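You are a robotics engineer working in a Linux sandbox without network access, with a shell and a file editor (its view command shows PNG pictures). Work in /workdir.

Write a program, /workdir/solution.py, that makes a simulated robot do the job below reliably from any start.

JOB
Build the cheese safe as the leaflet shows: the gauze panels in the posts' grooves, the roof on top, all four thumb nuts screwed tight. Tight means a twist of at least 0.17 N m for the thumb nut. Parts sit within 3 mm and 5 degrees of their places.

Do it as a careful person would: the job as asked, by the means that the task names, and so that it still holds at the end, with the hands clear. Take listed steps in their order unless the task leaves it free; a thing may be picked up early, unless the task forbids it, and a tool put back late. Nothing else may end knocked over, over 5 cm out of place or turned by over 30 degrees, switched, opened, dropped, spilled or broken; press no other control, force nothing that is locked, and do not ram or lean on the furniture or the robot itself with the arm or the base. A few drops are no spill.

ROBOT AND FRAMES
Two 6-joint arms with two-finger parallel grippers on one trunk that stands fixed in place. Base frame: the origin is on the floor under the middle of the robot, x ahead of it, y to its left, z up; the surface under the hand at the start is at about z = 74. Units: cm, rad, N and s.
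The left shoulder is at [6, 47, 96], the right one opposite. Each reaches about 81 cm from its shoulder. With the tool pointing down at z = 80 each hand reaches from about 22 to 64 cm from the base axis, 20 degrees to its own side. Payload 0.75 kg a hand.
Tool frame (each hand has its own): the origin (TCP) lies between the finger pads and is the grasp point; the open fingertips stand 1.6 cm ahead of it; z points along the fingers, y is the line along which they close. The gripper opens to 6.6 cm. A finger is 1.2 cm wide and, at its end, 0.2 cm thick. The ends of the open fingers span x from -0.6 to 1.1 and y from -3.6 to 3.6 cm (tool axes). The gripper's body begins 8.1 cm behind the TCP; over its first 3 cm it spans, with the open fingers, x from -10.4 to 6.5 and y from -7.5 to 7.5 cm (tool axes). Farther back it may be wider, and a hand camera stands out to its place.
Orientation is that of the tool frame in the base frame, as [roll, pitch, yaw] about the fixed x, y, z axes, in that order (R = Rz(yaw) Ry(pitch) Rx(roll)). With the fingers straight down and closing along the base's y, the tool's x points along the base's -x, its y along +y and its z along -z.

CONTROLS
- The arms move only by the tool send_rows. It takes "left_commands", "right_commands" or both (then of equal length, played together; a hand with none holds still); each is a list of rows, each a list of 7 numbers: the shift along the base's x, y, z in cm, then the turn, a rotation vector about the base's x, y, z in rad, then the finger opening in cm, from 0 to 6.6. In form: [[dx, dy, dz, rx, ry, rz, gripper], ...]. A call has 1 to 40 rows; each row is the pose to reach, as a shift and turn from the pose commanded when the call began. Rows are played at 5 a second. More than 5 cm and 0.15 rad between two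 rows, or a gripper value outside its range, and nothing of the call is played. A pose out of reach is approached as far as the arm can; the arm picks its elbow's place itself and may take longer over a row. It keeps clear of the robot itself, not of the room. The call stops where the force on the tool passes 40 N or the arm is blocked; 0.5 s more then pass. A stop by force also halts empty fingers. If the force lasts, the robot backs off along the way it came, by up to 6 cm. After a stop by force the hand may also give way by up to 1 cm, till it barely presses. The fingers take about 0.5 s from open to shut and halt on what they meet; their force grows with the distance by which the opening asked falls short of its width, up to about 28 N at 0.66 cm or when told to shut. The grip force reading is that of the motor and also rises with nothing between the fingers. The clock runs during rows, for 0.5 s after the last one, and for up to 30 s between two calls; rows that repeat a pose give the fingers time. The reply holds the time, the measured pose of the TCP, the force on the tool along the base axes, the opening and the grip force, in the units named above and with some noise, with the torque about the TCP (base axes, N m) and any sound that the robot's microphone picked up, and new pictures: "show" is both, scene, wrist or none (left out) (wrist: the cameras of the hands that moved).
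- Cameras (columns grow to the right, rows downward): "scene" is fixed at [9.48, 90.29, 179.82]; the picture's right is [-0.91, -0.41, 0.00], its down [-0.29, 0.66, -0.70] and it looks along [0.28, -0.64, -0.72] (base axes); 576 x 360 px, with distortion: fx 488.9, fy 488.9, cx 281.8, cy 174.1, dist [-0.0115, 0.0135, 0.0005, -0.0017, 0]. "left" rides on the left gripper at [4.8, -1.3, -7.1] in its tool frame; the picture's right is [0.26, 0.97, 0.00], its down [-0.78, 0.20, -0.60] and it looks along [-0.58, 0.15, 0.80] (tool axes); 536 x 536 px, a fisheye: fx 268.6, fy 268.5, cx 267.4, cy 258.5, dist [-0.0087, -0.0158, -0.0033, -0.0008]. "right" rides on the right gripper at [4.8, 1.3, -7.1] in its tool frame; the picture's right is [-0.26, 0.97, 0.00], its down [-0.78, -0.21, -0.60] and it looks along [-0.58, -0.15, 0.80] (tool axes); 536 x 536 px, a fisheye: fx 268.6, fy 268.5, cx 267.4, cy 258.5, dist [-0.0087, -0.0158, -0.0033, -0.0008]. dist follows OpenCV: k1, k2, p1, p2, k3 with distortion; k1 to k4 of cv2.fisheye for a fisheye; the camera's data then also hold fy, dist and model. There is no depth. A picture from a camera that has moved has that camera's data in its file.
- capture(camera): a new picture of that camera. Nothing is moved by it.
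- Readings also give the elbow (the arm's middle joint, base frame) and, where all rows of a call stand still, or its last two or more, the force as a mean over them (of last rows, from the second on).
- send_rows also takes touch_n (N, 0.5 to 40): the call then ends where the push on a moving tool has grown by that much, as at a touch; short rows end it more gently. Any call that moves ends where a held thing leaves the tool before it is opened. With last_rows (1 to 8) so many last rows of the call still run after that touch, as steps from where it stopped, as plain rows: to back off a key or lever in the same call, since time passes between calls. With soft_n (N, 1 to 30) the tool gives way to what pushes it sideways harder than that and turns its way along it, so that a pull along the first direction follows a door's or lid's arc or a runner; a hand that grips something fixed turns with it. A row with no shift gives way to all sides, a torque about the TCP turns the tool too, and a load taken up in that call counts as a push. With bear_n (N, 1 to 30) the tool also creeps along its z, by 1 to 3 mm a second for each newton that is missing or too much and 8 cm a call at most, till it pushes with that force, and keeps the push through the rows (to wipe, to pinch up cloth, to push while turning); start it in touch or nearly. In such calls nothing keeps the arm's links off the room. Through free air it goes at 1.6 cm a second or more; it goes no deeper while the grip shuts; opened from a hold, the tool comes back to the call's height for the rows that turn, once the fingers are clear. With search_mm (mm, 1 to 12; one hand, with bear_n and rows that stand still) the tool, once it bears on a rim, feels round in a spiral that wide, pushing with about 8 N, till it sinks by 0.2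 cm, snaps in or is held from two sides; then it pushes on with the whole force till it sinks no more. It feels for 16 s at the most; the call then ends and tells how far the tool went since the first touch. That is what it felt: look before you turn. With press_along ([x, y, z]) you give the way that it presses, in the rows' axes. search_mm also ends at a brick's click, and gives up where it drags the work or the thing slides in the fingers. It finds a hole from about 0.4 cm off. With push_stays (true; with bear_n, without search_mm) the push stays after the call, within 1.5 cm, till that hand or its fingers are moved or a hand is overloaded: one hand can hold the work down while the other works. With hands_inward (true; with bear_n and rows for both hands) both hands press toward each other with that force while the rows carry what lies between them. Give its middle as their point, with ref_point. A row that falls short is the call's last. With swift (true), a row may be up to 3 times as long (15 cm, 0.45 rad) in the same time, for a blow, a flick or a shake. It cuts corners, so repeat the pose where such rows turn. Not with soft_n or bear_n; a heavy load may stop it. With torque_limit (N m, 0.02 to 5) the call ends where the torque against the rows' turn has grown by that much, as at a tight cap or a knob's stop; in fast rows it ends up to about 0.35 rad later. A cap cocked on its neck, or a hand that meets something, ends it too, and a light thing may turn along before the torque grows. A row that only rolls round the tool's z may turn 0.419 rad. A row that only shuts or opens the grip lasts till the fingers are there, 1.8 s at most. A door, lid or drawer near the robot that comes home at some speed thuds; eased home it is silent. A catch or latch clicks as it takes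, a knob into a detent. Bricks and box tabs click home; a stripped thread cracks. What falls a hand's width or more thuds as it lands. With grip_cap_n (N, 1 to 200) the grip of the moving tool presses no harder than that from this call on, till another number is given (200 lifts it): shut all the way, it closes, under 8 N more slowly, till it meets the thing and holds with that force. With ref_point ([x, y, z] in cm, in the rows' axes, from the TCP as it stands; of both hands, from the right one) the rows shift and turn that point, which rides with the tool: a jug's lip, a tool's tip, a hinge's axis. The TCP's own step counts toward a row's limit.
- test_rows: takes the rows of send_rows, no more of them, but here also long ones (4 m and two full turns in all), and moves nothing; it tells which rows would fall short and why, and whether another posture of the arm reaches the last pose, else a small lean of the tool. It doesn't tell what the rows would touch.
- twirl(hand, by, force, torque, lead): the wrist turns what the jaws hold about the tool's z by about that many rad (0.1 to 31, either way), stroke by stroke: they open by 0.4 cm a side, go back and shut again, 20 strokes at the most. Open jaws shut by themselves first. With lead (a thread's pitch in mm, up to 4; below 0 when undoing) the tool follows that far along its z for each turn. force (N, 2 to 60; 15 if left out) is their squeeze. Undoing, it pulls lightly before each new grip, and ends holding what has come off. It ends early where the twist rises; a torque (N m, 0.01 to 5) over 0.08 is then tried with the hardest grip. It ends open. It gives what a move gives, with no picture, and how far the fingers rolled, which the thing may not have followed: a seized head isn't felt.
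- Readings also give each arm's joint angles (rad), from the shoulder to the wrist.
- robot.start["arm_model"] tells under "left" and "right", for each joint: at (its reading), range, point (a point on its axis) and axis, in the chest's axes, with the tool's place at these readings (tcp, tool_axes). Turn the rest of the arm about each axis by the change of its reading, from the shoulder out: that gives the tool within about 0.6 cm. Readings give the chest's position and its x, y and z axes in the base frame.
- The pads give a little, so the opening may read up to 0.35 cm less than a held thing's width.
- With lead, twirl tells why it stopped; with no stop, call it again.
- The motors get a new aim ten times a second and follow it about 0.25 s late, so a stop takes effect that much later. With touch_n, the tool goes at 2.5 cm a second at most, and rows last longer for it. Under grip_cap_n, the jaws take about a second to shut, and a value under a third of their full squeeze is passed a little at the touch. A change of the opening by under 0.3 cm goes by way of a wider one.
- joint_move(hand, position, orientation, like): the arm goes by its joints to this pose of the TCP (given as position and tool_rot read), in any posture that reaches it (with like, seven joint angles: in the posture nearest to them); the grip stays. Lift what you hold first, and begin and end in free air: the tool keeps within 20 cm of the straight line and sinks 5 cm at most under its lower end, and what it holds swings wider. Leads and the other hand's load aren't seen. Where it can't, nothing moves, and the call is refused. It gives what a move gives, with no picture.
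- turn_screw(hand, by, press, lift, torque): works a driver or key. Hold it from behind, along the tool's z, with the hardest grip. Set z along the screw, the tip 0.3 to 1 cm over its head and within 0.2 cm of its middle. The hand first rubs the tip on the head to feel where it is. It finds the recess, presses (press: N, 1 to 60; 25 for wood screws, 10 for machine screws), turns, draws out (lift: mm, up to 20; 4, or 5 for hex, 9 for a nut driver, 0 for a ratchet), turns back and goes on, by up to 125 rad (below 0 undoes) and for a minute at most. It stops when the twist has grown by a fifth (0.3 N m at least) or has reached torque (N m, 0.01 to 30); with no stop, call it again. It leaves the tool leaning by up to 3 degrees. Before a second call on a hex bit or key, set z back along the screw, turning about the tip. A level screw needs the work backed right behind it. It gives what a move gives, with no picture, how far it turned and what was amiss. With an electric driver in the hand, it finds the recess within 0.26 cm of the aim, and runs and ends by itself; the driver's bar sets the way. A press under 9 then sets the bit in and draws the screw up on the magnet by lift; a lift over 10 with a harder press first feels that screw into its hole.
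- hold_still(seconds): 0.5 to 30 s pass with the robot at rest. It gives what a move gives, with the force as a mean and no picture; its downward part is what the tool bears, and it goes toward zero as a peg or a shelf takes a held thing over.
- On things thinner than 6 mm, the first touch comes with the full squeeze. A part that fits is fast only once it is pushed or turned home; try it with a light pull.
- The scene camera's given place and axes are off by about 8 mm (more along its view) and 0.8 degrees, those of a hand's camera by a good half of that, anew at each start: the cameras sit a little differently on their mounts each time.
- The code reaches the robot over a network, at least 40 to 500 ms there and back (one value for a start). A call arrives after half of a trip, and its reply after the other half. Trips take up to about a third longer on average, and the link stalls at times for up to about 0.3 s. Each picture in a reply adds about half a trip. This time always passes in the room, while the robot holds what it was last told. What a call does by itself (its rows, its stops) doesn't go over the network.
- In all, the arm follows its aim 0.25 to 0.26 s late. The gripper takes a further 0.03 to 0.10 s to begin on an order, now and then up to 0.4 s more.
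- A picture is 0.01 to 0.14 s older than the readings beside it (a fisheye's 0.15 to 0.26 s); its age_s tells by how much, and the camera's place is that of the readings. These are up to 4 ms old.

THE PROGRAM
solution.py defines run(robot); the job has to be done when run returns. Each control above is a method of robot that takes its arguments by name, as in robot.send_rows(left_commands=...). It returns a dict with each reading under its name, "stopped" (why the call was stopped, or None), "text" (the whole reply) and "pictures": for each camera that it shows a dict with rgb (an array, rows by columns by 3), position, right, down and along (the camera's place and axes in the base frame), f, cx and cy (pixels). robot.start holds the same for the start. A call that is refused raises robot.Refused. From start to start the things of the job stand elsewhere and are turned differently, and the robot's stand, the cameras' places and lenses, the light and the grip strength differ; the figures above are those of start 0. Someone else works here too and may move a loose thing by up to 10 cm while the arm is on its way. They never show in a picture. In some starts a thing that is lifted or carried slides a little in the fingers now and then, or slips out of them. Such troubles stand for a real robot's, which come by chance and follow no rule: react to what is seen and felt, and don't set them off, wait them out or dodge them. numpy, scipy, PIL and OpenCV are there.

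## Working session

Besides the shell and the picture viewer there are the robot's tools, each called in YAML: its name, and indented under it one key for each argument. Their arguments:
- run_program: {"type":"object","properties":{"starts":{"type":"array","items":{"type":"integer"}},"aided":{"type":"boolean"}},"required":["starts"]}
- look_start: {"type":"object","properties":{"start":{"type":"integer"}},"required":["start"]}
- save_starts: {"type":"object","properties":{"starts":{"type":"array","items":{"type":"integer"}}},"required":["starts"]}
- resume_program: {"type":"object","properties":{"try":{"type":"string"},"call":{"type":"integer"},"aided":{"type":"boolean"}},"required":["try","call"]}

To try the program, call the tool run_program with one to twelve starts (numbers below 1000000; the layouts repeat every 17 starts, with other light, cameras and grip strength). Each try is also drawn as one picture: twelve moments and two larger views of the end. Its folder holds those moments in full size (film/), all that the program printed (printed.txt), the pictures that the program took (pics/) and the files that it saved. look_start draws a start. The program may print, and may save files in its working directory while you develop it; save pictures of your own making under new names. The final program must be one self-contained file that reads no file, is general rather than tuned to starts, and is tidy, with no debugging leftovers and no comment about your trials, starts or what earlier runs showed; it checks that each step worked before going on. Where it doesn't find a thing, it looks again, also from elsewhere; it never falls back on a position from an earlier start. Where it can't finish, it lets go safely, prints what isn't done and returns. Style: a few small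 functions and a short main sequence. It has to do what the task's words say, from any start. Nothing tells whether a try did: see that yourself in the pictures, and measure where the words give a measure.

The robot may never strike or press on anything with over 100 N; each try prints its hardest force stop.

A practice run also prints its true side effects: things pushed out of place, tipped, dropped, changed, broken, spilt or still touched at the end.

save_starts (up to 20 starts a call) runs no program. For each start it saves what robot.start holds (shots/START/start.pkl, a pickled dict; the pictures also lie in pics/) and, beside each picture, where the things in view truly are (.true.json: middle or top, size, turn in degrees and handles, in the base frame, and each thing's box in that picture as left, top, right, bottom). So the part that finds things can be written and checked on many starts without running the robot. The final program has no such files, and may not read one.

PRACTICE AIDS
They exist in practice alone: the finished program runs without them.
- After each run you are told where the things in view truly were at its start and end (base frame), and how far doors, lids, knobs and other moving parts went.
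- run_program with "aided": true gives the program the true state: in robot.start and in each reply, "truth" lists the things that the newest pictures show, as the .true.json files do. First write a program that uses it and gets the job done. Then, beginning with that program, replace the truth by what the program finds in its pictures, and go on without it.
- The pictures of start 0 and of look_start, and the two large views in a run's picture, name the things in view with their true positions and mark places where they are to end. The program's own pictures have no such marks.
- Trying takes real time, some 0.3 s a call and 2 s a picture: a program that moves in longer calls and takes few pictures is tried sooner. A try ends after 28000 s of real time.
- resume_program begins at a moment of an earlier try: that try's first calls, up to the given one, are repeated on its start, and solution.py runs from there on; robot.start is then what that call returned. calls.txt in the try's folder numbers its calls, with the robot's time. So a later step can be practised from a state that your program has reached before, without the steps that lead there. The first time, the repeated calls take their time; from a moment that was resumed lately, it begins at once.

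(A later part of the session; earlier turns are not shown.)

```bash
cd /workdir; cat dev/kin.py dev/shapes.py dev/vis.py
```

```text
import cv2
import numpy as np
from scipy.ndimage import maximum_filter1d
from scipy.spatial import ConvexHull
from scipy.spatial.transform import Rotation

# ---------------------------------------------------------------- poses and arm kinematics

PI = np.pi
SIDE = {'left': -1.0, 'right': 1.0}
UPPER_ARM, FOREARM, HAND = np.array([5.955, 0, 30.0]), 30.0, 19.97
LOW = np.array([-3.054, -1.815, 0.035, -3.054, -1.832, -3.054])
HIGH = np.array([3.054, 1.221, 3.106, 3.054, 2.199, 3.054])


def rot_x(a):
    return np.array([[1, 0, 0], [0, np.cos(a), -np.sin(a)], [0, np.sin(a), np.cos(a)]])


def rot_y(a):
    return np.array([[np.cos(a), 0, np.sin(a)], [0, 1, 0], [-np.sin(a), 0, np.cos(a)]])


def rot_z(a):
    return np.array([[np.cos(a), -np.sin(a), 0], [np.sin(a), np.cos(a), 0], [0, 0, 1]])


def pose(p=(0, 0, 0), R=np.eye(3)):
    T = np.eye(4)
    T[:3, :3], T[:3, 3] = R, p
    return T


def inv(T):
    return pose(-T[:3, :3].T @ T[:3, 3], T[:3, :3].T)


def apply(T, points):
    return np.asarray(points, float) @ T[:3, :3].T + T[:3, 3]


def rotvec(R):
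    return Rotation.from_matrix(R).as_rotvec()


def twist(x):
    return pose(x[:3], cv2.Rodrigues(np.array(x[3:], float))[0])


def untwist(T):
    return np.r_[T[:3, 3], rotvec(T[:3, :3])]


def adjoint(T):
    """Carries a small shift and turn from the frame T into its parent's."""
    return np.block([[T[:3, :3], np.cross(T[:3, 3], T[:3, :3].T).T], [np.zeros((3, 3)), T[:3, :3]]])


def raised(T, height):
    return pose((0, 0, height)) @ T


def heading(T):
    return np.arctan2(T[1, 0], T[0, 0])


def down(yaw, lean=0.0):
    """The tool pointing down, its camera looking toward yaw; lean tips the fingers that way."""
    return rot_z(yaw) @ rot_y(PI - lean)


def shoulder(hand):
    return np.array([6, -47 * SIDE[hand], 96])


def fk(hand, q):
    s = SIDE[hand]
    waist = rot_z(s * q[0])
    forearm = waist @ rot_y(q[1] + q[2])
    R = forearm @ rot_z(s * q[3]) @ rot_y(q[4]) @ rot_z(s * q[5])
    return pose(shoulder(hand) + waist @ rot_y(q[1]) @ UPPER_ARM + forearm[:, 2] * FOREARM + R[:, 2] * HAND, R)


def ik(hand, T):
    """Elbow-up, wrist-down joint angles for a tool pose; the arm is stretched where it is out of reach."""
    s, wrist = SIDE[hand], T[:3, 3] - HAND * T[:3, 2] - shoulder(hand)
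    upper, crook = np.linalg.norm(UPPER_ARM), np.arctan2(UPPER_ARM[0], UPPER_ARM[2])
    bend = np.arccos(np.clip((wrist @ wrist - upper ** 2 - FOREARM ** 2) / (2 * upper * FOREARM), -1, 1))
    waist = np.arctan2(wrist[1], wrist[0])
    lift = np.arctan2(np.hypot(*wrist[:2]), wrist[2]) - np.arctan2(FOREARM * np.sin(bend), upper + FOREARM * np.cos(bend))
    W = (rot_z(waist) @ rot_y(lift + bend)).T @ T[:3, :3]
    return np.array([s * waist, lift - crook, bend + crook, s * np.arctan2(W[1, 2], W[0, 2]),
                     np.arccos(np.clip(W[2, 2], -1, 1)), s * np.arctan2(W[2, 1], -W[2, 0])])


def read_tool(reply, hand):
    return pose(reply[hand + '_position'], Rotation.from_euler('xyz', reply[hand + '_tool_rot']).as_matrix())


# ---------------------------------------------------------------- shapes

TABLE_Z = 74.0
COLOUR = dict(table=(95, 130, 170), wood=(222, 192, 135), pale=(228, 198, 160), post=(205, 170, 125), slate=(82, 92, 112),
              hole=(52, 40, 27), green=(95, 155, 118), gauze=(135, 130, 125), brass=(170, 135, 70), knurl=(75, 65, 40),
              handle=(125, 85, 70), finger=(28, 28, 30))
PAINT = {name: i for i, name in enumerate(COLOUR)}
RGB = np.array(list(COLOUR.values()), float)


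def solid(points, paint, edges=None):
    """A convex solid: its corners, face planes, edges (all, or those listed by corner) and paint."""
    points = np.array(points, float)
    planes = np.unique(ConvexHull(points).equations.round(6) + 0.0, axis=0)
    on = np.abs(points @ planes[:, :3].T + planes[:, 3]) < 1e-3
    if edges is None:
        edges = np.argwhere(np.triu(on.astype(int) @ on.T >= 2, 1))
    return points, planes, points[np.array(edges, int).reshape(-1, 2)], PAINT[paint]


def box(x, y, z, paint, edges=None):
    x, y, z = (span(0, v) if np.isscalar(v) else v for v in (x, y, z))
    return solid([(a, b, c) for a in x for b in y for c in z], paint, edges)


def disc(x, y, width, z, paint, sides=12, edges=None):
    angles = np.arange(sides) * 2 * PI / sides
    r = width / 2 * (1 + (PI / sides) ** 2 / 3)
    return solid([(x + r * np.cos(a), y + r * np.sin(a), c) for a in angles for c in z], paint, edges)


def span(middle, size):
    return middle - size / 2, middle + size / 2


def panel_shape(length):
    stiles = [box(span(s * (length / 2 - 0.7), 1.4), 0.6, (0, 9.7), 'green') for s in (-1, 1)]
    rails = [box(length - 2.8, 0.6, z, 'green') for z in ((0, 1.2), (8.5, 9.7))]
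    return stiles + rails + [box(length - 2.8, 0.1, (1.2, 8.5), 'gauze', ())]


def finger_shape(side):
    """The pointed end with the three edges that show, and a block that hides the rest; y counts from the pad."""
    tip = [(-0.18, 0.004, 1.567), (0.818, 0.004, 1.567), (0.818, 0.132, 1.567), (-1.776, 0.439, -3), (1.439, 1.462, -1.5),
           (-1.776, 1.6, -3), (1.439, 0.3, -1.5)]
    rest = [(x, y, z) for x in (-1.5, 1.9) for y, z in ((0.5, -1.5), (2.2, -0.8), (6, -3.5))]
    rest += [(x, y, -6.5) for x in (-3.5, 2.5) for y in (0, 6)] + [(-2.2, 0.3, -3)]
    return [solid(np.multiply(tip, (1, side, 1)), 'finger', ((0, 1), (0, 3), (2, 4))),
            solid(np.multiply(rest, (1, side, 1)), 'finger', ())]


# Origins: the top of the base and of the holders, a post's shoulder, the underside of the other parts.
CORNERS = np.array([(-1, -1), (1, -1), (1, 1), (-1, 1)]) * (8.5, 6.5)
POST_HEIGHT, STUD_HEIGHT, ROOF_THICKNESS, NUT_HEIGHT = 9.8, 1.6, 0.8, 1.2
BASE = [box(21.4, 17.4, (-2, 0), 'wood'), box(13.6, 9.6, (-0.3, 0.005), 'slate')]
BASE += [box(span(x, 1.68), span(y, 1.68), (-0.3, 0.005), 'hole') for x, y in CORNERS]
POST = [box(x, y, (0, POST_HEIGHT), 'post') for x, y in (((-1.2, 0.6), (-1.2, 0.6)), ((0.36, 1.2), (0.36, 1.2)),
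                                                          ((0.6, 1.2), (-1.2, -0.36)), ((-1.2, -0.36), (0.6, 1.2)))]
POST += [box(1.6, 1.6, (-1.3, 0), 'post'), disc(0, 0, 0.6, (POST_HEIGHT, POST_HEIGHT + STUD_HEIGHT), 'brass', 8)]
ROOF = [box(21.4, 17.4, (0, ROOF_THICKNESS), 'wood'), box(6.6, 1.8, (ROOF_THICKNESS, 3.8), 'handle', ())]
ROOF += [disc(x, y, 0.9, (0.4, ROOF_THICKNESS + 0.005), 'hole') for x, y in CORNERS]
NUT = [disc(0, 0, 2.45, (0, NUT_HEIGHT), 'knurl', 16), disc(0, 0, 2.4, (0.6, NUT_HEIGHT + 0.005), 'brass', 16, ()),
       disc(0, 0, 0.62, (0.6, NUT_HEIGHT + 0.01), 'hole')]
POST_HOLDER, PANEL_HOLDER = [box(22, 5.6, (-2, 0), 'pale')], [box(18.4, 18.4, (-2.2, 0), 'pale')]
POST_SLOTS, PANEL_SLOTS = (-8.25, -2.75, 2.75, 8.25), ((-7.2, 11.7), (-2.4, 15.7), (2.4, 11.7), (7.2, 15.7))


# ---------------------------------------------------------------- what is known: frames with a joint uncertainty

class Belief:
    """All estimated frames and the covariance of their errors, six numbers each."""

    def __init__(self):
        self.frames, self.cov = [], np.zeros((0, 0))

    def add(self, frame):
        self.frames.append(frame)
        self.cov = np.pad(self.cov, (0, 6))
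        return slice(len(self.cov) - 6, len(self.cov))

    def bodies(self):
        return [f for f in self.frames if isinstance(f, Body) and f.root.found]

    def save(self):
        return self.cov.copy(), [(f.state, f.parent, f.found) for f in self.frames]

    def restore(self, saved):
        self.cov = saved[0].copy()
        for f, values in zip(self.frames, saved[1]):
            f.state, f.parent, f.found = values


def sigmas(across, up, tilt, turn):
    return np.array([across, across, up, tilt, tilt, turn])


class Frame:
    """A pose in a parent frame, or in the room."""

    def __init__(self, belief, state, parent, sigma):
        self.belief, self.state, self.parent, self.cols = belief, state, parent, belief.add(self)
        self.found = parent is not None
        self.doubt(sigma)

    def doubt(self, sigma, keep=1.0, about=np.eye(4)):
        """Add uncertainty about a pose in the frame; with keep under 1 the error is also less tied to what is known."""
        cov, spread = self.belief.cov, adjoint(about) * (sigma + 1e-5)
        cov[self.cols] *= keep
        cov[:, self.cols] *= keep
        cov[self.cols, self.cols] += spread @ spread.T

    def put(self, T, parent, sigma):
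        """Start afresh at pose T in the room, riding on parent."""
        self.parent, self.state, self.found = parent, T if parent is None else inv(parent.T) @ T, True
        self.doubt(sigma, keep=0)

    @property
    def T(self):
        return self.state if self.parent is None else self.parent.T @ self.state

    def correct(self, state, error):
        self.state = state @ twist(error)

    def slopes(self):
        """How the frame shifts and turns about the room's origin with each number of the belief."""
        J = np.zeros((6, len(self.belief.cov))) if self.parent is None else self.parent.slopes()
        J[:, self.cols] = adjoint(self.T)
        return J


class Joints(Frame):
    """The end of an arm: the read angles q and, as state, the offsets by which they are wrong."""

    def __init__(self, belief, hand):
        super().__init__(belief, np.zeros(6), None, np.full(6, 0.05))
        self.hand, self.q = hand, np.zeros(6)

    @property
    def T(self):
        return fk(self.hand, self.q + self.state)

    def correct(self, state, error):
        self.state = state + error

    def slopes(self):
        J, back = np.zeros((6, len(self.belief.cov))), inv(self.T)
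        J[:, self.cols] = np.transpose([untwist(fk(self.hand, self.q + self.state + d) @ back) for d in 1e-6 * np.eye(6)]) / 1e-6
        return J


class Body(Frame):
    """A frame with a shape of convex solids. score: the share of its count of edge points that fitted last."""

    def __init__(self, belief, name, solids, state=np.eye(4), parent=None, sigma=np.zeros(6)):
        super().__init__(belief, state, parent, sigma)
        self.name, self.score, self.count = name, 0.0, 0
        self.points, self.planes, self.edges = (np.concatenate([s[i] for s in solids]) for i in range(3))
        self.first = np.cumsum([0] + [len(s[1]) for s in solids[:-1]])
        self.part = np.repeat(np.arange(len(solids)), [len(s[1]) for s in solids])
        self.paint = np.array([s[3] for s in solids])

    @property
    def root(self):
        return self.parent.root if isinstance(self.parent, Body) else self

    def family(self):
        """The body and all that rides on it."""
        return [self] + [b for f in self.belief.frames if f.parent is self for b in f.family()]

    def gap(self, points):
        """About how far each point is from the body; below zero inside it."""
        P = apply(inv(self.T), points)
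        return np.maximum.reduceat(P @ self.planes[:, :3].T + self.planes[:, 3], self.first, -1).min(-1)

    def hit(self, origin, rays):
        """Which rays come near the body; the distance, paint and surface normal where they meet it."""
        T = self.T
        o, d = apply(inv(T), origin), rays @ T[:3, :3] + 1e-12
        a, b = (self.points.min(0) - o) / d, (self.points.max(0) - o) / d
        near = np.flatnonzero(np.minimum(a, b).max(1).clip(0) <= np.maximum(a, b).min(1))
        facing = d[near] @ self.planes[:, :3].T
        t = -(self.planes[:, :3] @ o + self.planes[:, 3]) / facing
        front = np.where(facing < 0, t, -np.inf)
        enter = np.maximum.reduceat(front, self.first, 1)
        leave = np.minimum.reduceat(np.where(facing > 0, t, np.inf), self.first, 1)
        enter = np.where((enter <= leave) & (enter > 0), enter, np.inf)
        k = enter.argmin(1)
        face = np.where(self.part == k[:, None], front, -np.inf).argmax(1)
        return near, enter.min(1), self.paint[k], self.planes[face, :3] @ T[:3, :3].T

    def outline(self, eye, step):
        """Points on the body's edges, about step rad apart as seen from eye, and the edges' directions."""
        a, b = apply(self.T, self.edges).transpose(1, 0, 2)
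        length = np.linalg.norm(b - a, axis=1)
        n = (length / (step * np.linalg.norm((a + b) / 2 - eye, axis=1).clip(7))).astype(int).clip(1)
        k = np.repeat(np.arange(len(n)), n)
        share = (np.arange(len(k)) - (np.cumsum(n) - n)[k] + 0.7) / (n[k] + 0.4)
        return a[k] + share[:, None] * (b - a)[k], ((b - a) / length[:, None])[k]


# ---------------------------------------------------------------- fitting the shapes' edges to a picture

def features(rgb):
    """Brightness, warmth and greenness; the last two hardly change with shade."""
    r, g, b = np.moveaxis(np.asarray(rgb, np.float32), -1, 0)
    s = r + g + b + 30
    return np.stack([0.5 * np.log(s), 2 * (r - b) / s, 1.5 * (2 * g - r - b) / s], -1)


def sample(image, uv):
    uv = uv.astype(np.float32)
    return cv2.remap(image, uv[..., 0], uv[..., 1], cv2.INTER_LINEAR, borderMode=cv2.BORDER_REPLICATE)


class View:
    """A fisheye picture and the frame of its camera."""

    def __init__(self, picture, camera):
        self.camera, self.rgb = camera, np.ascontiguousarray(picture['rgb'][..., :3]).astype(np.float32)
        self.features = features(cv2.GaussianBlur(self.rgb, (0, 0), 0.7))
        self.f, self.c = np.array([picture['f'], picture['fy']]), np.array([picture['cx'], picture['cy']])
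        self.dist = np.asarray(picture['dist'], float)
        self.drawn = {}  # DEV
        v, u = np.indices(self.rgb.shape[:2])
        self.open = (np.hypot(u - self.c[0], v - self.c[1]) < 0.985 * self.f[0]) & (np.minimum(u, v) > 3) & (u < len(u) - 4) & (v < 470)

    def bend(self, angle):
        return np.polyval(np.r_[self.dist[::-1], 1], np.minimum(angle, 1.45) ** 2)

    def pixel(self, points):
        P = apply(inv(self.camera.T), points)
        r = np.hypot(P[..., 0], P[..., 1]) + 1e-9
        angle = np.arctan2(r, P[..., 2])
        return P[..., :2] * (angle * self.bend(angle) / r)[..., None] * self.f + self.c

    def ray(self, uv):
        m = (np.asarray(uv, float) - self.c) / self.f
        angle = r = np.hypot(m[..., 0], m[..., 1]) + 1e-9
        for _ in range(5):
            angle = r / self.bend(angle)
        return np.concatenate([m * (np.sin(angle) / r)[..., None], np.cos(angle)[..., None]], -1) @ self.camera.T[:3, :3].T

    def sees(self, uv):
        i = np.clip(np.round(uv).astype(int), 0, len(self.open) - 1)
        return self.open[i[..., 1], i[..., 0]]

    def cast(self, bodies, uv):
        return cast(bodies, self.camera.T[:3, 3], self.ray(uv))


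def cast(bodies, eye, rays):
    """Distance, paint and normal of what the rays meet; just under the table where they meet no body."""
    far = (TABLE_Z - eye[2]) / np.minimum(rays[:, 2], -0.02) + 5.0
    paint, normal = np.zeros(len(rays), int), np.tile([0, 0, 1.0], (len(rays), 1))
    for body in bodies:
        i, d, p, n = body.hit(eye, rays)
        m = d < far[i]
        far[i[m]], paint[i[m]], normal[i[m]] = d[m], p[m], n[m]
    return far, paint, normal


def visible_edges(view, used):
    """Edge points that should show: place, pixel, normal, owner, the change of colour across, and whether it is clean."""
    eye, bodies = view.camera.T[:3, 3], view.camera.belief.bodies()
    parts = [b.outline(eye, 4 / view.f[0]) for b in used]
    P, along = (np.concatenate([p[i] for p in parts]) for i in (0, 1))
    owner = np.repeat(np.arange(len(used)), [len(p[0]) for p in parts])
    uv = view.pixel(P)
    t = view.pixel(P + 0.01 * along) - uv
    size = np.linalg.norm(t, axis=1)
    m = view.sees(uv) & (size > 0.003)
    P, uv, owner, n = P[m], uv[m], owner[m], np.c_[-t[m, 1], t[m, 0]] / size[m, None]
    (d0, p0, n0), (d1, p1, n1) = (view.cast(bodies, uv + s * 0.02 * n) for s in (-1, 1))
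    shaped = (np.abs(d0 - d1) > 0.15) | ((n0 * n1).sum(1) < 0.6)
    m = ((p0 != p1) | shaped & (p0 != PAINT['finger'])) & (np.abs(np.minimum(d0, d1) - np.linalg.norm(P - eye, axis=1)) < 0.06)
    P, uv, owner, n, p0, p1, n0, n1 = (a[m] for a in (P, uv, owner, n, p0, p1, n0, n1))
    (_, q0, m0), (_, q1, m1) = (view.cast(bodies, uv + s * 1.8 * n) for s in (-1, 1))
    clean = (q0 == p0) & (q1 == p1) & ((m0 * n0).sum(1) > 0.6) & ((m1 * n1).sum(1) > 0.6)
    a, b = (features(RGB[p] * (0.66 + 0.34 * k[:, 2:].clip(0, 1))) for p, k in ((q0, m0), (q1, m1)))
    return P, uv, n, owner, b - a, clean


def edge_strength(view, uv, n, change, reach):
    """For each point, how well an edge of the expected kind fits at each offset along its normal."""
    offsets = np.arange(-reach - 1, reach + 1.1, 0.5)
    at, t = uv[:, None] + offsets[:, None] * n[:, None], np.c_[n[:, 1], -n[:, 0]][:, None]
    f = (sample(view.features, at + t) + sample(view.features, at - t)) / 2
    step, size = f[:, 4:] - f[:, :-4], np.linalg.norm(change, axis=1)[:, None]
    signed, total = (step * (change / (size + 1e-6))[:, None]).sum(2).clip(0), np.linalg.norm(step, axis=2) + 1e-6
    g = np.where(size > 0.22, signed ** 2 / total, total)
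    g = np.where(g >= maximum_filter1d(g, 5, axis=1), g, 0) * view.sees(at[:, 2:-2])
    return offsets[2:-2], g * g / (g * g + (0.03 + 0.13 * size) ** 2)


def exact_edge(view, uv, n, offset):
    """The sub-pixel offset of the colour step that lies near the given one."""
    t = np.c_[n[:, 1], -n[:, 0]][:, None]
    for _ in range(2):
        at = uv[:, None] + (offset[:, None] + np.linspace(-2, 2, 9))[..., None] * n[:, None]
        c = sample(view.rgb, at + t) + sample(view.rgb, at) + sample(view.rgb, at - t)
        d = c[:, -1:] - c[:, :1]
        level = ((c - c[:, :1]) * d).sum(2) / ((d * d).sum(2) + 1e-3)
        offset = offset + np.clip(2.25 - 0.5 * level.sum(1), -0.7, 0.7)
    return offset


def rough_match(J, offsets, strength, worth, moved, reach):
    """Random search for the correction that puts most points on edges."""
    rng = np.random.default_rng(0)
    power, ways = np.linalg.eigh(J.T @ J / len(J))
    power, ways = power[-10:].clip(0), ways[:, -10:]
    spread, x = (power > 0.05) / np.sqrt(1 + 2 * power / reach ** 2), np.zeros(10)
    for width in (reach / 4, reach / 7, reach / 12):
        soft = np.minimum(cv2.GaussianBlur(strength.astype(np.float32), (0, 1), 2 * width, sigmaY=0.01) * 5 * width, 1)
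        tries = np.r_[[x], x + rng.normal(size=(700, 10)) * spread * rng.uniform(0.2, 1.2, (700, 1))]
        i = np.clip(np.round((tries @ (J @ ways).T - offsets[0]) * 2).astype(int), 0, len(offsets) - 1)
        x = tries[(soft[np.arange(len(J)), i] @ worth - ((tries + moved @ ways) ** 2).sum(1)).argmax()]
        spread = spread / 2
    return ways @ x


def fit(view, used, widest=40):
    """Correct the belief till the edges of the used bodies lie on those in the picture; give the share that does."""
    belief = view.camera.belief
    root = np.linalg.cholesky(belief.cov + 1e-12 * np.eye(len(belief.cov)))
    states, moved = [f.state for f in belief.frames], np.zeros(len(root))
    for body in used:
        body.score = body.count = 0
    reach = None
    while reach != 3:
        P, uv, n, owner, change, clean = visible_edges(view, used)
        if len(P) < 10:
            return 0.0
        slope = np.stack([((view.pixel(P + 1e-3 * e) - uv) * n).sum(1) / 1e-3 for e in np.eye(3)], 1)
        lever, own = np.c_[slope, np.cross(P, slope)], view.camera.slopes()
        J = np.concatenate([lever[owner == i] @ ((b.slopes() - own) @ root) for i, b in enumerate(used)])
        reach = max(3, round(reach / 2.2)) if reach else int(np.clip(3 + 3.5 * np.sqrt((J * J).sum(1).mean()), 8, widest))
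        offsets, strength = edge_strength(view, uv, n, change, reach)
        contrast = np.linalg.norm(change, axis=1)
        x = rough_match(J, offsets, strength, np.clip(contrast / 0.35, 0.2, 1), moved, reach) if reach > 5 else np.zeros(len(root))
        for width in (2.5, 1.5, 1.0) if reach > 3 else (1.2, 0.8):
            k = (strength * np.exp(-0.5 * ((offsets - (J @ x)[:, None]) / (1.5 * width)) ** 2)).argmax(1)
            found, sure = offsets[k] if reach > 4 else exact_edge(view, uv, n, offsets[k]), strength[np.arange(len(k)), k]
            for _ in range(3):
                miss = found - J @ x
                weight = sure * np.where(clean, 1, 0.15) / (1 + (miss / (0.7 * width)) ** 2) ** 2
                H = J.T * weight @ J + np.eye(len(root))
                x = np.linalg.solve(H, J.T * weight @ found - moved)
        moved = moved + x
        for frame, state in zip(belief.frames, states):
            frame.correct(state, root[frame.cols] @ moved)
    belief.cov = root @ np.linalg.solve(H, root.T)
    good, told = (sure > 0.3) & (np.abs(miss) < 1.0), contrast > 0.15
    for i, body in enumerate(used):
        body.count = (told & (owner == i)).sum()
        body.score = good[told & (owner == i)].sum() / max(body.count, 1)
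    view.drawn[used[0]] = (uv + (J @ x)[:, None] * n, good, np.sqrt(moved @ moved))  # DEV
    return good[told].sum() / max(told.sum(), 10)
```

```bash
cd /workdir; cat dev/find.py dev/arm.py dev/bench.py
```

```text
# ---------------------------------------------------------------- finding things in a picture

CELL, PATCH = 0.5, 36
LOOSE = sigmas(4, 0.02, 0.001, 0.2)
GRID = np.stack(np.meshgrid(np.arange(0, 100, CELL), np.arange(-85, 85, CELL), indexing='ij'), -1)


def could_be(paint, f):
    """Which features fit a paint."""
    _, warm, green = np.moveaxis(f, -1, 0)
    wood = (warm > 0.08) & (green < 0.15)
    return dict(table=(warm < -0.08) & (green < 0.1), slate=(warm < 0.05) & (green < 0.1), wood=wood, post=wood,
                pale=(warm > -0.08) | (green > 0.1), green=green > 0.12, handle=(warm > 0.05) & (green < -0.01))[paint]


def from_above(view, z, hiding):
    """The picture's features on the level z, cell by cell, and where that level shows past the hiding bodies."""
    P = np.dstack([GRID, np.full(GRID.shape[:2], z)])
    uv, eye = view.pixel(P), view.camera.T[:3, 3]
    steep = np.linalg.norm(P - eye, axis=2) < 1.9 * (eye[2] - TABLE_Z) + 5
    return sample(view.features, uv), view.sees(uv) & steep & (sample(hiding, (uv - 2) / 4) == 0)


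def covered(view, bodies):
    """A coarse mask of what the bodies hide in the picture."""
    uv = np.stack(np.meshgrid(*[np.arange(2.0, len(view.open), 4)] * 2), -1)
    mask = (view.cast(bodies, uv.reshape(-1, 2))[1] > 0).reshape(uv.shape[:2])
    return cv2.dilate(mask.astype(np.uint8), np.ones((3, 3)))


def template(body):
    """A body, its load and the table round it from straight above: for each paint some points and their height."""
    size, eye = body.points.max(0) + 3, body.T[:3, 3] + (0, 0, 1e4)
    points = np.random.default_rng(0).uniform(-1, 1, (2500, 3)) * size * (1, 1, 0)
    far, paint, _ = cast(body.family(), eye, (apply(body.T, points) - eye) / 1e4)
    for name in ('table', 'slate', 'wood', 'post', 'pale', 'green', 'handle'):
        m = (paint == PAINT[name]) & ((name != 'table') | (np.abs(points) > size - 2).any(1))
        if m.sum() > 15:
            yield name, points[m][:80, :2], max(TABLE_Z, eye[2] - np.median(far[m]))


def best_match(view, body, within):
    """The pose on the table, at most that far from the body's, where its paints fit the picture best."""
    hiding, layers = covered(view, [b for b in body.belief.bodies() if b.root is not body]), []
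    for paint, points, z in template(body):
        f, seen = from_above(view, z, hiding)
        fits = could_be(paint, f).astype(np.uint8)
        layers.append((np.pad(np.where(seen, 2 * cv2.dilate(fits, np.ones((3, 3))) + fits, 1), PATCH), points))
    best, near = (0.0, body.T), np.linalg.norm(GRID - body.T[:2, 3], axis=2) < within
    for yaw in np.radians(np.arange(0, 360, 6)):
        score = near.astype(np.float32)
        for value, points in layers:
            cells = np.round(points @ rot_z(yaw)[:2, :2].T / CELL).astype(int) + PATCH
            score *= sum(value[i:i + near.shape[0], j:j + near.shape[1]] for i, j in cells) / np.float32(3 * len(cells))
        k = np.unravel_index(score.argmax(), score.shape)
        if score[k] > best[0]:
            best = score[k], pose(np.r_[GRID[k], body.T[2, 3]], rot_z(yaw))
    return best


def nut_spots(view, z):
    """Places on the level z, likeliest first, where a small round patch stands out from an even ground."""
    hiding = [b for b in view.camera.belief.bodies() if z == TABLE_Z or b.name in ('finger', 'nut')]
    f, seen = from_above(view, z + 0.8, covered(view, hiding))
    ground = cv2.medianBlur(np.clip(100 * (f - (3, 0, 0)) + 128, 0, 255).astype(np.uint8), 13) / 100 + (1.72, -1.28, -1.28)
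    odd = np.minimum(np.linalg.norm(f - ground, axis=2) / 0.2, 1)
    r = np.hypot(*np.mgrid[-6:7, -6:7]) * CELL
    inside, ring = (lambda a, m=m: cv2.filter2D(a.astype(np.float32), -1, m / m.sum()) for m in (r < 1.2, (r > 2.1) & (r < 3.1)))
    score = (inside(odd * seen) - 1.5 * ring(odd * seen) / (ring(seen) + 0.01)) * (ring(seen) > 0.4)
    score *= could_be('table' if z == TABLE_Z else 'wood', ground)
    peaks = np.argwhere((score > 0.5) & (score == cv2.dilate(score, np.ones((7, 7)))))
    return [(score[i, j], pose(np.r_[GRID[i, j], z])) for i, j in sorted(peaks, key=lambda k: -score[k[0], k[1]])]


def lock(view, bodies, enough=0.3, widest=40):
    """Fit the bodies; undo the fit unless enough of their edges agree."""
    belief = view.camera.belief
    saved = belief.save()
    if fit(view, bodies, widest) < enough:
        belief.restore(saved)
        return False
    return True


def nudge(view, body, T):
    """Take it that the body shows at T: the camera was off if it can have been by so much, else the body is new there."""
    belief, p = body.belief, body.T[:3, 3]
    J = body.slopes() - view.camera.slopes()
    J = np.r_[(J[:3] + np.cross(J[3:].T, p).T)[:2], J[5:]]
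    miss = np.r_[(T[:3, 3] - p)[:2], heading(T @ inv(body.T))]
    pull = np.linalg.solve(J @ belief.cov @ J.T + np.diag([0.5, 0.5, 0.1]) ** 2, miss)
    if body.found and miss @ pull < 12:
        body.doubt(sigmas(0.3, 0, 0, 0.03))
        for frame in belief.frames:
            frame.correct(frame.state, belief.cov[frame.cols] @ J.T @ pull)
    else:
        body.put(T, None, LOOSE)


def search(view, body, within):
    """Find a thing that stands on the table by its paints, then fit it either way round."""
    belief = body.belief
    likeness, T = best_match(view, body, within)
    if likeness < 0.5:
        return False
    T = T if np.cos(heading(T @ inv(body.T))) > 0 else T @ pose(R=rot_z(PI))
    saved, results = belief.save(), []
    for turn, handicap in ((0, 0), (PI, 0.05)):
        nudge(view, body, T @ pose(R=rot_z(turn)))
        results.append((fit(view, body.family(), 16) - handicap, belief.save()))
        belief.restore(saved)
    score, state = max(results, key=lambda r: r[0])
    note('search', body, likeness, [r[0] for r in results])  # DEV
    if score > 0.45:
        belief.restore(state)
    return score > 0.45


def find_nut(view, nut, z, within):
    """Find a nut that lies on the level z, at most that far from where it was."""
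    belief, before = nut.belief, nut.T[:3, 3]
    saved, nut.found = belief.save(), False
    for likeness, T in nut_spots(view, z)[:6]:
        if np.linalg.norm((T[:3, 3] - before)[:2]) < within:
            nut.put(T, None, LOOSE * (1, 1, 1, 1, 1, 0))
            if lock(view, [nut], 1.25 - likeness, 8):
                return True
    belief.restore(saved)
    return False


# ---------------------------------------------------------------- one arm

MOUNT = dict(left=(4.78, -1.26, -7.03, -0.5441, -0.4185, 1.264), right=(4.83, 1.25, -7.01, -0.4485, -0.5822, 1.7588))
SWAY = sigmas(0.06, 0.06, 0.002, 0.002)
OPEN, REACH, EASY_REACH = 6.6, 59.3, 57.5


class Failure(Exception):
    """A step did not work."""


def row_length(a, b):
    """The step between two poses, as a share of the longest row."""
    step = untwist(inv(a) @ b)
    return max(np.linalg.norm(step[:3]) / 4.8, np.linalg.norm(step[3:]) / 0.146, 1e-4)


def between(a, b, count):
    return [a @ twist(untwist(inv(a) @ b) * (k + 1) / count) for k in range(count)]


class Arm:
    """Moves the true tool, as calibrated by the pictures, and makes up for the friction in the joints."""

    def __init__(self, robot, belief, hand):
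        self.robot, self.hand, self.opening, self.held, self.stopped = robot, hand, OPEN, None, None
        self.joints = Joints(belief, hand)
        self.tool = Frame(belief, np.eye(4), self.joints, SWAY)
        self.camera = Frame(belief, twist(MOUNT[hand]), self.tool, sigmas(0.4, 0.4, 0.012, 0.012))
        self.fingers = [Body(belief, 'finger', finger_shape(s), parent=self.tool) for s in (-1, 1)]
        self.read(robot.start)
        self.aim, self.samples = self.neutral(), 0

    def read(self, reply):
        q = ik(self.hand, read_tool(reply, self.hand))
        keep = np.exp(-np.linalg.norm(q - self.joints.q) / 0.4)
        self.tool.state = twist(keep * untwist(self.tool.state))
        self.tool.doubt(SWAY * np.sqrt(1 - keep ** 2), keep)
        self.joints.q, self.reply, self.gap = q, reply, reply[self.hand + '_finger_gap']
        for side, finger in zip((-1, 1), self.fingers):
            finger.state = pose((0, side * self.gap / 2, 0))

    def neutral(self):
        """The command that keeps the arm where it is without a push."""
        return fk(self.hand, self.joints.q + np.mean(self.play(self.joints.q), 0))

    def ease(self):
        self.send(between(self.aim, self.neutral(), 2 + int(row_length(self.aim, self.neutral()))))

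    def angles(self, T):
        return ik(self.hand, T @ inv(self.tool.state)) - self.joints.state

    def wrist(self, T):
        return T[:3, 3] - HAND * T[:3, 2] - shoulder(self.hand)

    def strain(self, T):
        """Near zero for an easy pose; over 100 for one past the reach or a joint's end, or too near the robot's stand."""
        stretch = np.linalg.norm(self.wrist(T))
        if stretch > REACH:
            return 100 + stretch
        q = self.angles(T)
        room = min((q - LOW).min(), (HIGH - q).min())
        stand = (T[2, 3] < 86.5) * (19.8 + 3.2 * abs(T[0, 1]) + 7 * T[0, 2] + 0.5 * (85 - T[2, 3]) - T[0, 3])
        return max(0, stretch - 55.5) ** 2 + 6 * max(0, stand) ** 2 + 100 * (room < 0.06) + 10 * max(0, 0.3 - room) + 0.2 * abs(q[5])

    def nearest(self, T, reach=EASY_REACH):
        """The pose, drawn in toward the shoulder as far as the reach demands."""
        w = self.wrist(T)
        share = np.sqrt(max(reach ** 2 - w[2] ** 2, 1)) / np.hypot(*w[:2])
        return pose(np.r_[w[:2], 0] * min(0, share - 1)) @ T

    def play(self, q):
        """How far each joint's command leads the joint while it falls, and while it rises."""
        radius = np.hypot(*self.wrist(fk(self.hand, q))[:2])
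        return 1e-3 * np.array([[-1.8, -4 - 0.85 * radius, -11.5, -1.9, -4, -2.8], [1.8, 4 - 0.2 * radius, 2.2, 1.9, 4, 2.8]])

    def send(self, aims, opening=None, **options):
        self.opening = self.opening if opening is None else opening
        rows = [[*(T[:3, 3] - self.aim[:3, 3]), *rotvec(T[:3, :3] @ self.aim[:3, :3].T), self.opening] for T in aims]
        self.aim = aims[-1]
        self.read(self.robot.send_rows(**{self.hand + '_commands': np.array(rows).tolist()}, **options))
        self.stopped = self.reply['stopped'] or ('out of reach' if 'out of reach' in self.reply['text'] else None)
        if self.stopped or 'bear_n' in options:
            self.aim, self.samples = self.neutral(), 0

    def course(self, stops, speed):
        """Commands that lead smoothly through the given joint angles, and the way each joint goes last."""
        stops = np.array([self.joints.q] + list(stops))
        poses = [fk(self.hand, q) for q in stops]
        mark = np.cumsum([0] + [row_length(a, b) for a, b in zip(poses, poses[1:])])
        count = int(1.25 * mark[-1] / speed) + 4
        pace = np.minimum(np.minimum(np.arange(count), np.arange(count)[::-1]) + 0.5, 3.5)
        q, lead, way, aims = self.joints.q, ik(self.hand, self.aim) - self.joints.q, np.zeros(6), [self.aim]
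        for goal in np.transpose([np.interp(np.cumsum(pace) / pace.sum(), mark / mark[-1], column) for column in stops.T]):
            moves = np.abs(goal - q) > 3e-4
            way = np.where(moves, np.sign(goal - q), way)
            lead, q = np.where(way == 0, lead, np.where(way < 0, *self.play(goal))), np.where(moves, goal, q)
            aim = fk(self.hand, q + lead)
            aims += between(aims[-1], aim, int(row_length(aims[-1], aim)) + 1)
        return aims[1:], way

    def move(self, *poses, speed=1.0, opening=None, free=True, look=False, **options):
        """Go through the poses. free: nothing is touched at the end, so the joints' lead can be taken as usual."""
        before = self.joints.q
        aims, way = self.course([np.clip(self.angles(T), LOW + 0.03, HIGH - 0.03) for T in poses], speed)
        aims += aims[-1:] * (1 + look)
        for first in range(0, len(aims), 40):
            last = first + 40 >= len(aims)
            self.send(aims[first:first + 40], opening, **options, **({'show': 'wrist'} if look and last else {}))
            if self.stopped:
                return False
        q = self.joints.q
        lead, usual = ik(self.hand, self.aim) - q, np.where(way < 0, *self.play(q))
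        note('move', self, poses[-1], way, lead, usual)  # DEV
        if free:
            self.samples += 1
            gain = max(1 / self.samples, 0.15) * (way != 0) * (np.abs(q - before) > 3e-3)
            self.aim = fk(self.hand, q + lead + gain * (usual - lead))
        return True

    def line(self, T):
        """Poses on the straight line from the tool to T."""
        return between(self.tool.T, T, 1 + int(2.5 * row_length(self.tool.T, T)))

    def column(self, T, z):
        """Poses from T up to the level z, as straight up as the reach allows."""
        reach, height = max(EASY_REACH, np.linalg.norm(self.wrist(T))), max(z - T[2, 3], 0)
        return [self.nearest(raised(T, h), reach) for h in np.linspace(0, height, 1 + int(np.ceil(height / 3)))]

    def bearing(self, T):
        """A pose as its place, its yaw from the arm's direction, and its lean."""
        R = rot_z(-self.direction(T[:3, 3])) @ T[:3, :3]
        return np.r_[T[:3, 3], np.arctan2(-R[0, 1], R[1, 1]), -np.arcsin(R[2, 0])]

    def direction(self, point):
        return np.arctan2(*(point - shoulder(self.hand))[1::-1])

    def way(self, T, z):
        """Poses that lead up to the level z, across with the load kept level, and down to T."""
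        up, back = self.column(self.tool.T, z), self.column(T, z)
        across = np.linspace(self.bearing(up[-1]), self.bearing(back[-1]), 9)[1:-1]
        return up[1:] + [self.nearest(pose(b[:3], down(self.direction(b[:3]) + b[3], b[4]))) for b in across] + back[::-1]

    def grip(self, opening, **options):
        self.send([self.aim] * 2, opening, **options)

    def view(self):
        """A picture from where the arm rests."""
        if self.hand not in (self.reply.get('pictures') or {}) or self.reply is self.robot.start:
            self.send([self.aim], show='wrist')
        picture, self.reply = self.reply['pictures'][self.hand], dict(self.reply, pictures=None)
        return View(picture, self.camera)


# ---------------------------------------------------------------- the bench and what stands on it

SEATED, NUDGED, ASTRAY = sigmas(0.08, 0.05, 0.01, 0.015), sigmas(0.1, 0.003, 0, 0.01), sigmas(0.6, 0.02, 0.001, 0.06)
LOOKOUTS = (((38, 14, 105), -20, 0), ((52, 20, 104), 10, 15), ((38, 42, 104), -100, -5),
            ((56, 42, 103), -20, 15), ((30, 22, 104), -70, -5), ((42, 2, 103), -45, 25))


def grips(height, yaws, leans, back=0.0, up=0.0):
    return [pose((0, 0, height), down(np.radians(yaw), np.radians(lean))) @ pose((-back, 0, -up)) for yaw in yaws for lean in leans]


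# For each kind of part: its grips, its width between the fingers, and in how many turns it looks the same.
HANDLING = dict(post=(grips(8.6, (0, 90, 180, 270), (0, 12, 24, 36), back=0.3), 2.3, 1),
                panel=(grips(9.1, [0], (0, 10, 20)), 0.5, 2),
                roof=(grips(2.9, [0], (0, 10, 20, 30, 40)), 1.8, 2),
                nut=(grips(0.85, [0], [0], up=1.1) + grips(0.85, [0], (15, 30, 40), back=0.3, up=1.1), 2.25, 12))


class Seat:
    """A pose for a part, on a parent body or in the room, and how deep the part goes in there."""

    def __init__(self, parent, state, depth=0.0):
        self.parent, self.state, self.depth = parent, state, depth

    @property
    def T(self):
        return self.parent.T @ self.state if self.parent else self.state


class Part(Body):
    """A body that is handled, and the seat that it is in."""

    def __init__(self, belief, name, solids, seat=Seat(None, pose((0, 0, TABLE_Z)))):
        super().__init__(belief, name, solids, seat.state, seat.parent, SEATED)
        self.seat, (self.grips, self.width, self.turns) = seat, HANDLING[name]
        self.opening = self.width + 1.7

    def loosen(self, shift, turn):
        """Allow for the part having slid and turned between the fingers."""
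        self.doubt(np.array([shift, 0.02, shift, 0.005, turn, 0.005]), about=inv(self.state))

    def height(self, seat):
        """How far the highest corner of its foot is from home in the seat."""
        lowest = self.points[:, 2].min()
        return apply(inv(seat.T) @ self.T, self.points[self.points[:, 2] == lowest])[:, 2].max() - lowest


class Bench:
    """The arms, the things on the table, and a map of where the table shows bare."""

    def __init__(self, robot):
        self.belief = belief = Belief()
        self.arms = [Arm(robot, belief, hand) for hand in SIDE]
        self.base = Body(belief, 'base', BASE, pose((0, 0, TABLE_Z + 2)))
        post_holder = Body(belief, 'post holder', POST_HOLDER, pose((0, 0, TABLE_Z + 2), rot_z(-PI / 2)))
        panel_holder = Body(belief, 'panel holder', PANEL_HOLDER, pose((0, 0, TABLE_Z + 2.2), rot_z(-PI / 2)))
        self.posts = [Part(belief, 'post', POST, Seat(post_holder, pose((x, 0, 0)), 1.3)) for x in POST_SLOTS]
        self.panels = [Part(belief, 'panel', panel_shape(n), Seat(panel_holder, pose((0, y, -1.7)), 1.7)) for y, n in PANEL_SLOTS]
        self.roof, self.nuts = Part(belief, 'roof', ROOF), [Part(belief, 'nut', NUT) for _ in range(4)]
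        self.large, self.bare = [self.base, panel_holder, self.roof, post_holder], np.zeros(GRID.shape[:2])
        self.sockets = [Seat(self.base, pose(np.r_[CORNERS[k], 0], rot_z(k * PI / 2)), 1.3) for k in range(4)]
        self.grooves = [Seat(self.base, pose(np.r_[CORNERS[k] + CORNERS[k - 3], 0] / 2, rot_z(k * PI / 2)), POST_HEIGHT) for k in range(4)]
        self.crown = Seat(self.base, pose((0, 0, POST_HEIGHT)), STUD_HEIGHT)
        self.studs = [Seat(self.base, pose(np.r_[corner, POST_HEIGHT + STUD_HEIGHT])) for corner in CORNERS]

    def vacant(self, seats):
        """The seats that hold no part yet, the farthest from the left shoulder first."""
        taken = [b.seat for b in self.belief.frames if isinstance(b, Part)]
        return sorted((s for s in seats if s not in taken), key=lambda s: -np.linalg.norm(s.T[:3, 3] - shoulder('left')))

    def things(self, *but):
        return [b for b in self.belief.bodies() if b.name != 'finger' and b not in but]

    def top(self):
        """The level above all that stands on the table."""
        return max([TABLE_Z + 13.5] + [apply(b.T, b.points)[:, 2].max() for b in self.things() if b.root.parent is None])

    def look(self, arm, wanted=None):
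        """Fit what is near to a new picture, and search it for the wanted thing if that is not in its place."""
        view = arm.view()
        note('before', self, arm)  # DEV
        arm.joints.doubt(np.full(6, 3e-4))
        if arm.gap > 0.3:
            lock(view, arm.fingers)
        roots = [b for b in self.things() if b.root is b and np.linalg.norm((b.T - arm.tool.T)[:2, 3]) < 3 * b.points.max() + 8]
        wanted = wanted and wanted.root
        shown = []
        for body in sorted(roots, key=lambda b: (b.name == 'nut', b is not wanted)):
            body.doubt(NUDGED / 10)
            if lock(view, body.family()) or (body is wanted or body.parent) and self.recover(view, body):
                shown.append(body)
        note('view', view, arm, roots, shown)  # DEV
        return view, shown

    def recover(self, view, body):
        """Find a thing again that has been moved, or has slid in the fingers."""
        saved = self.belief.save()
        body.loosen(0.5, 0.2) if body.parent else body.doubt(ASTRAY)
        if lock(view, body.family(), 0.45):
            return True
        self.belief.restore(saved)
        if body.name == 'nut' and not body.parent:
            return find_nut(view, body, TABLE_Z, 14)
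        return not body.parent and search(view, body, 14)

    def missing(self):
        return [b for b in self.large + self.nuts if not b.found]

    def survey(self, least=3):
        """Look round with both hands, from more places as long as something is missing."""
        for lookouts in (LOOKOUTS[:least], LOOKOUTS[least:]):
            for arm in self.arms:
                for (x, y, z), yaw, lean in lookouts:
                    if self.missing() or lookouts[0] is LOOKOUTS[0]:
                        side = -SIDE[arm.hand]
                        self.travel(arm, pose((x, side * y, z), down(np.radians(side * yaw), np.radians(lean))), look=True)
                        self.scan(arm)

    def scan(self, arm):
        view, shown = self.look(arm)
        for body in self.large:
            if not body.found:
                search(view, body, 200)
            elif body not in shown and not body.parent and not lock(view, body.family(), 0.45):
                search(view, body, 14)
        for nut in self.nuts:
            if not nut.found and not find_nut(view, nut, TABLE_Z, 200):
                break
        f, seen = from_above(view, TABLE_Z, covered(view, self.belief.bodies()))
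        self.bare += seen * np.where(could_be('table', f), 1, -1)
        note('view', view, arm, self.large + self.nuts, [b for b in self.large + self.nuts if b.found])  # DEV

    def travel(self, arm, T, **options):
        """Take the hand to T over the top of everything, with the other hand out of the way."""
        for other in self.arms:
            if other is not arm:
                self.park(other)
        hang = -(apply(arm.held.T, arm.held.points) - arm.tool.T[:3, 3])[:, 2].min() if arm.held else 0
        if not arm.move(*arm.way(T, self.top() + max(hang, 2) + 2.5), **options):
            raise Failure('the %s arm was stopped on its way: %s' % (arm.hand, arm.stopped))

    def watch(self, worker, place):
        """The other hand, set to look at a place from its own side."""
        arm = next(other for other in self.arms if other is not worker)
        yaw = arm.direction(place)
        post = pose(np.r_[place[:2] - 21 * rot_z(yaw)[:2, 0], 102], down(yaw, 0.7))
        if np.linalg.norm((arm.tool.T - post)[:3, 3]) > 3:
            arm.move(*arm.way(post, 100), look=True)
        return arm

    def park(self, arm):
        rest = pose((27, -45 * SIDE[arm.hand], 101), down(0))
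        if np.linalg.norm((arm.tool.T - rest)[:3, 3]) > 5:
            arm.move(*arm.way(rest, self.top() + 5))
```

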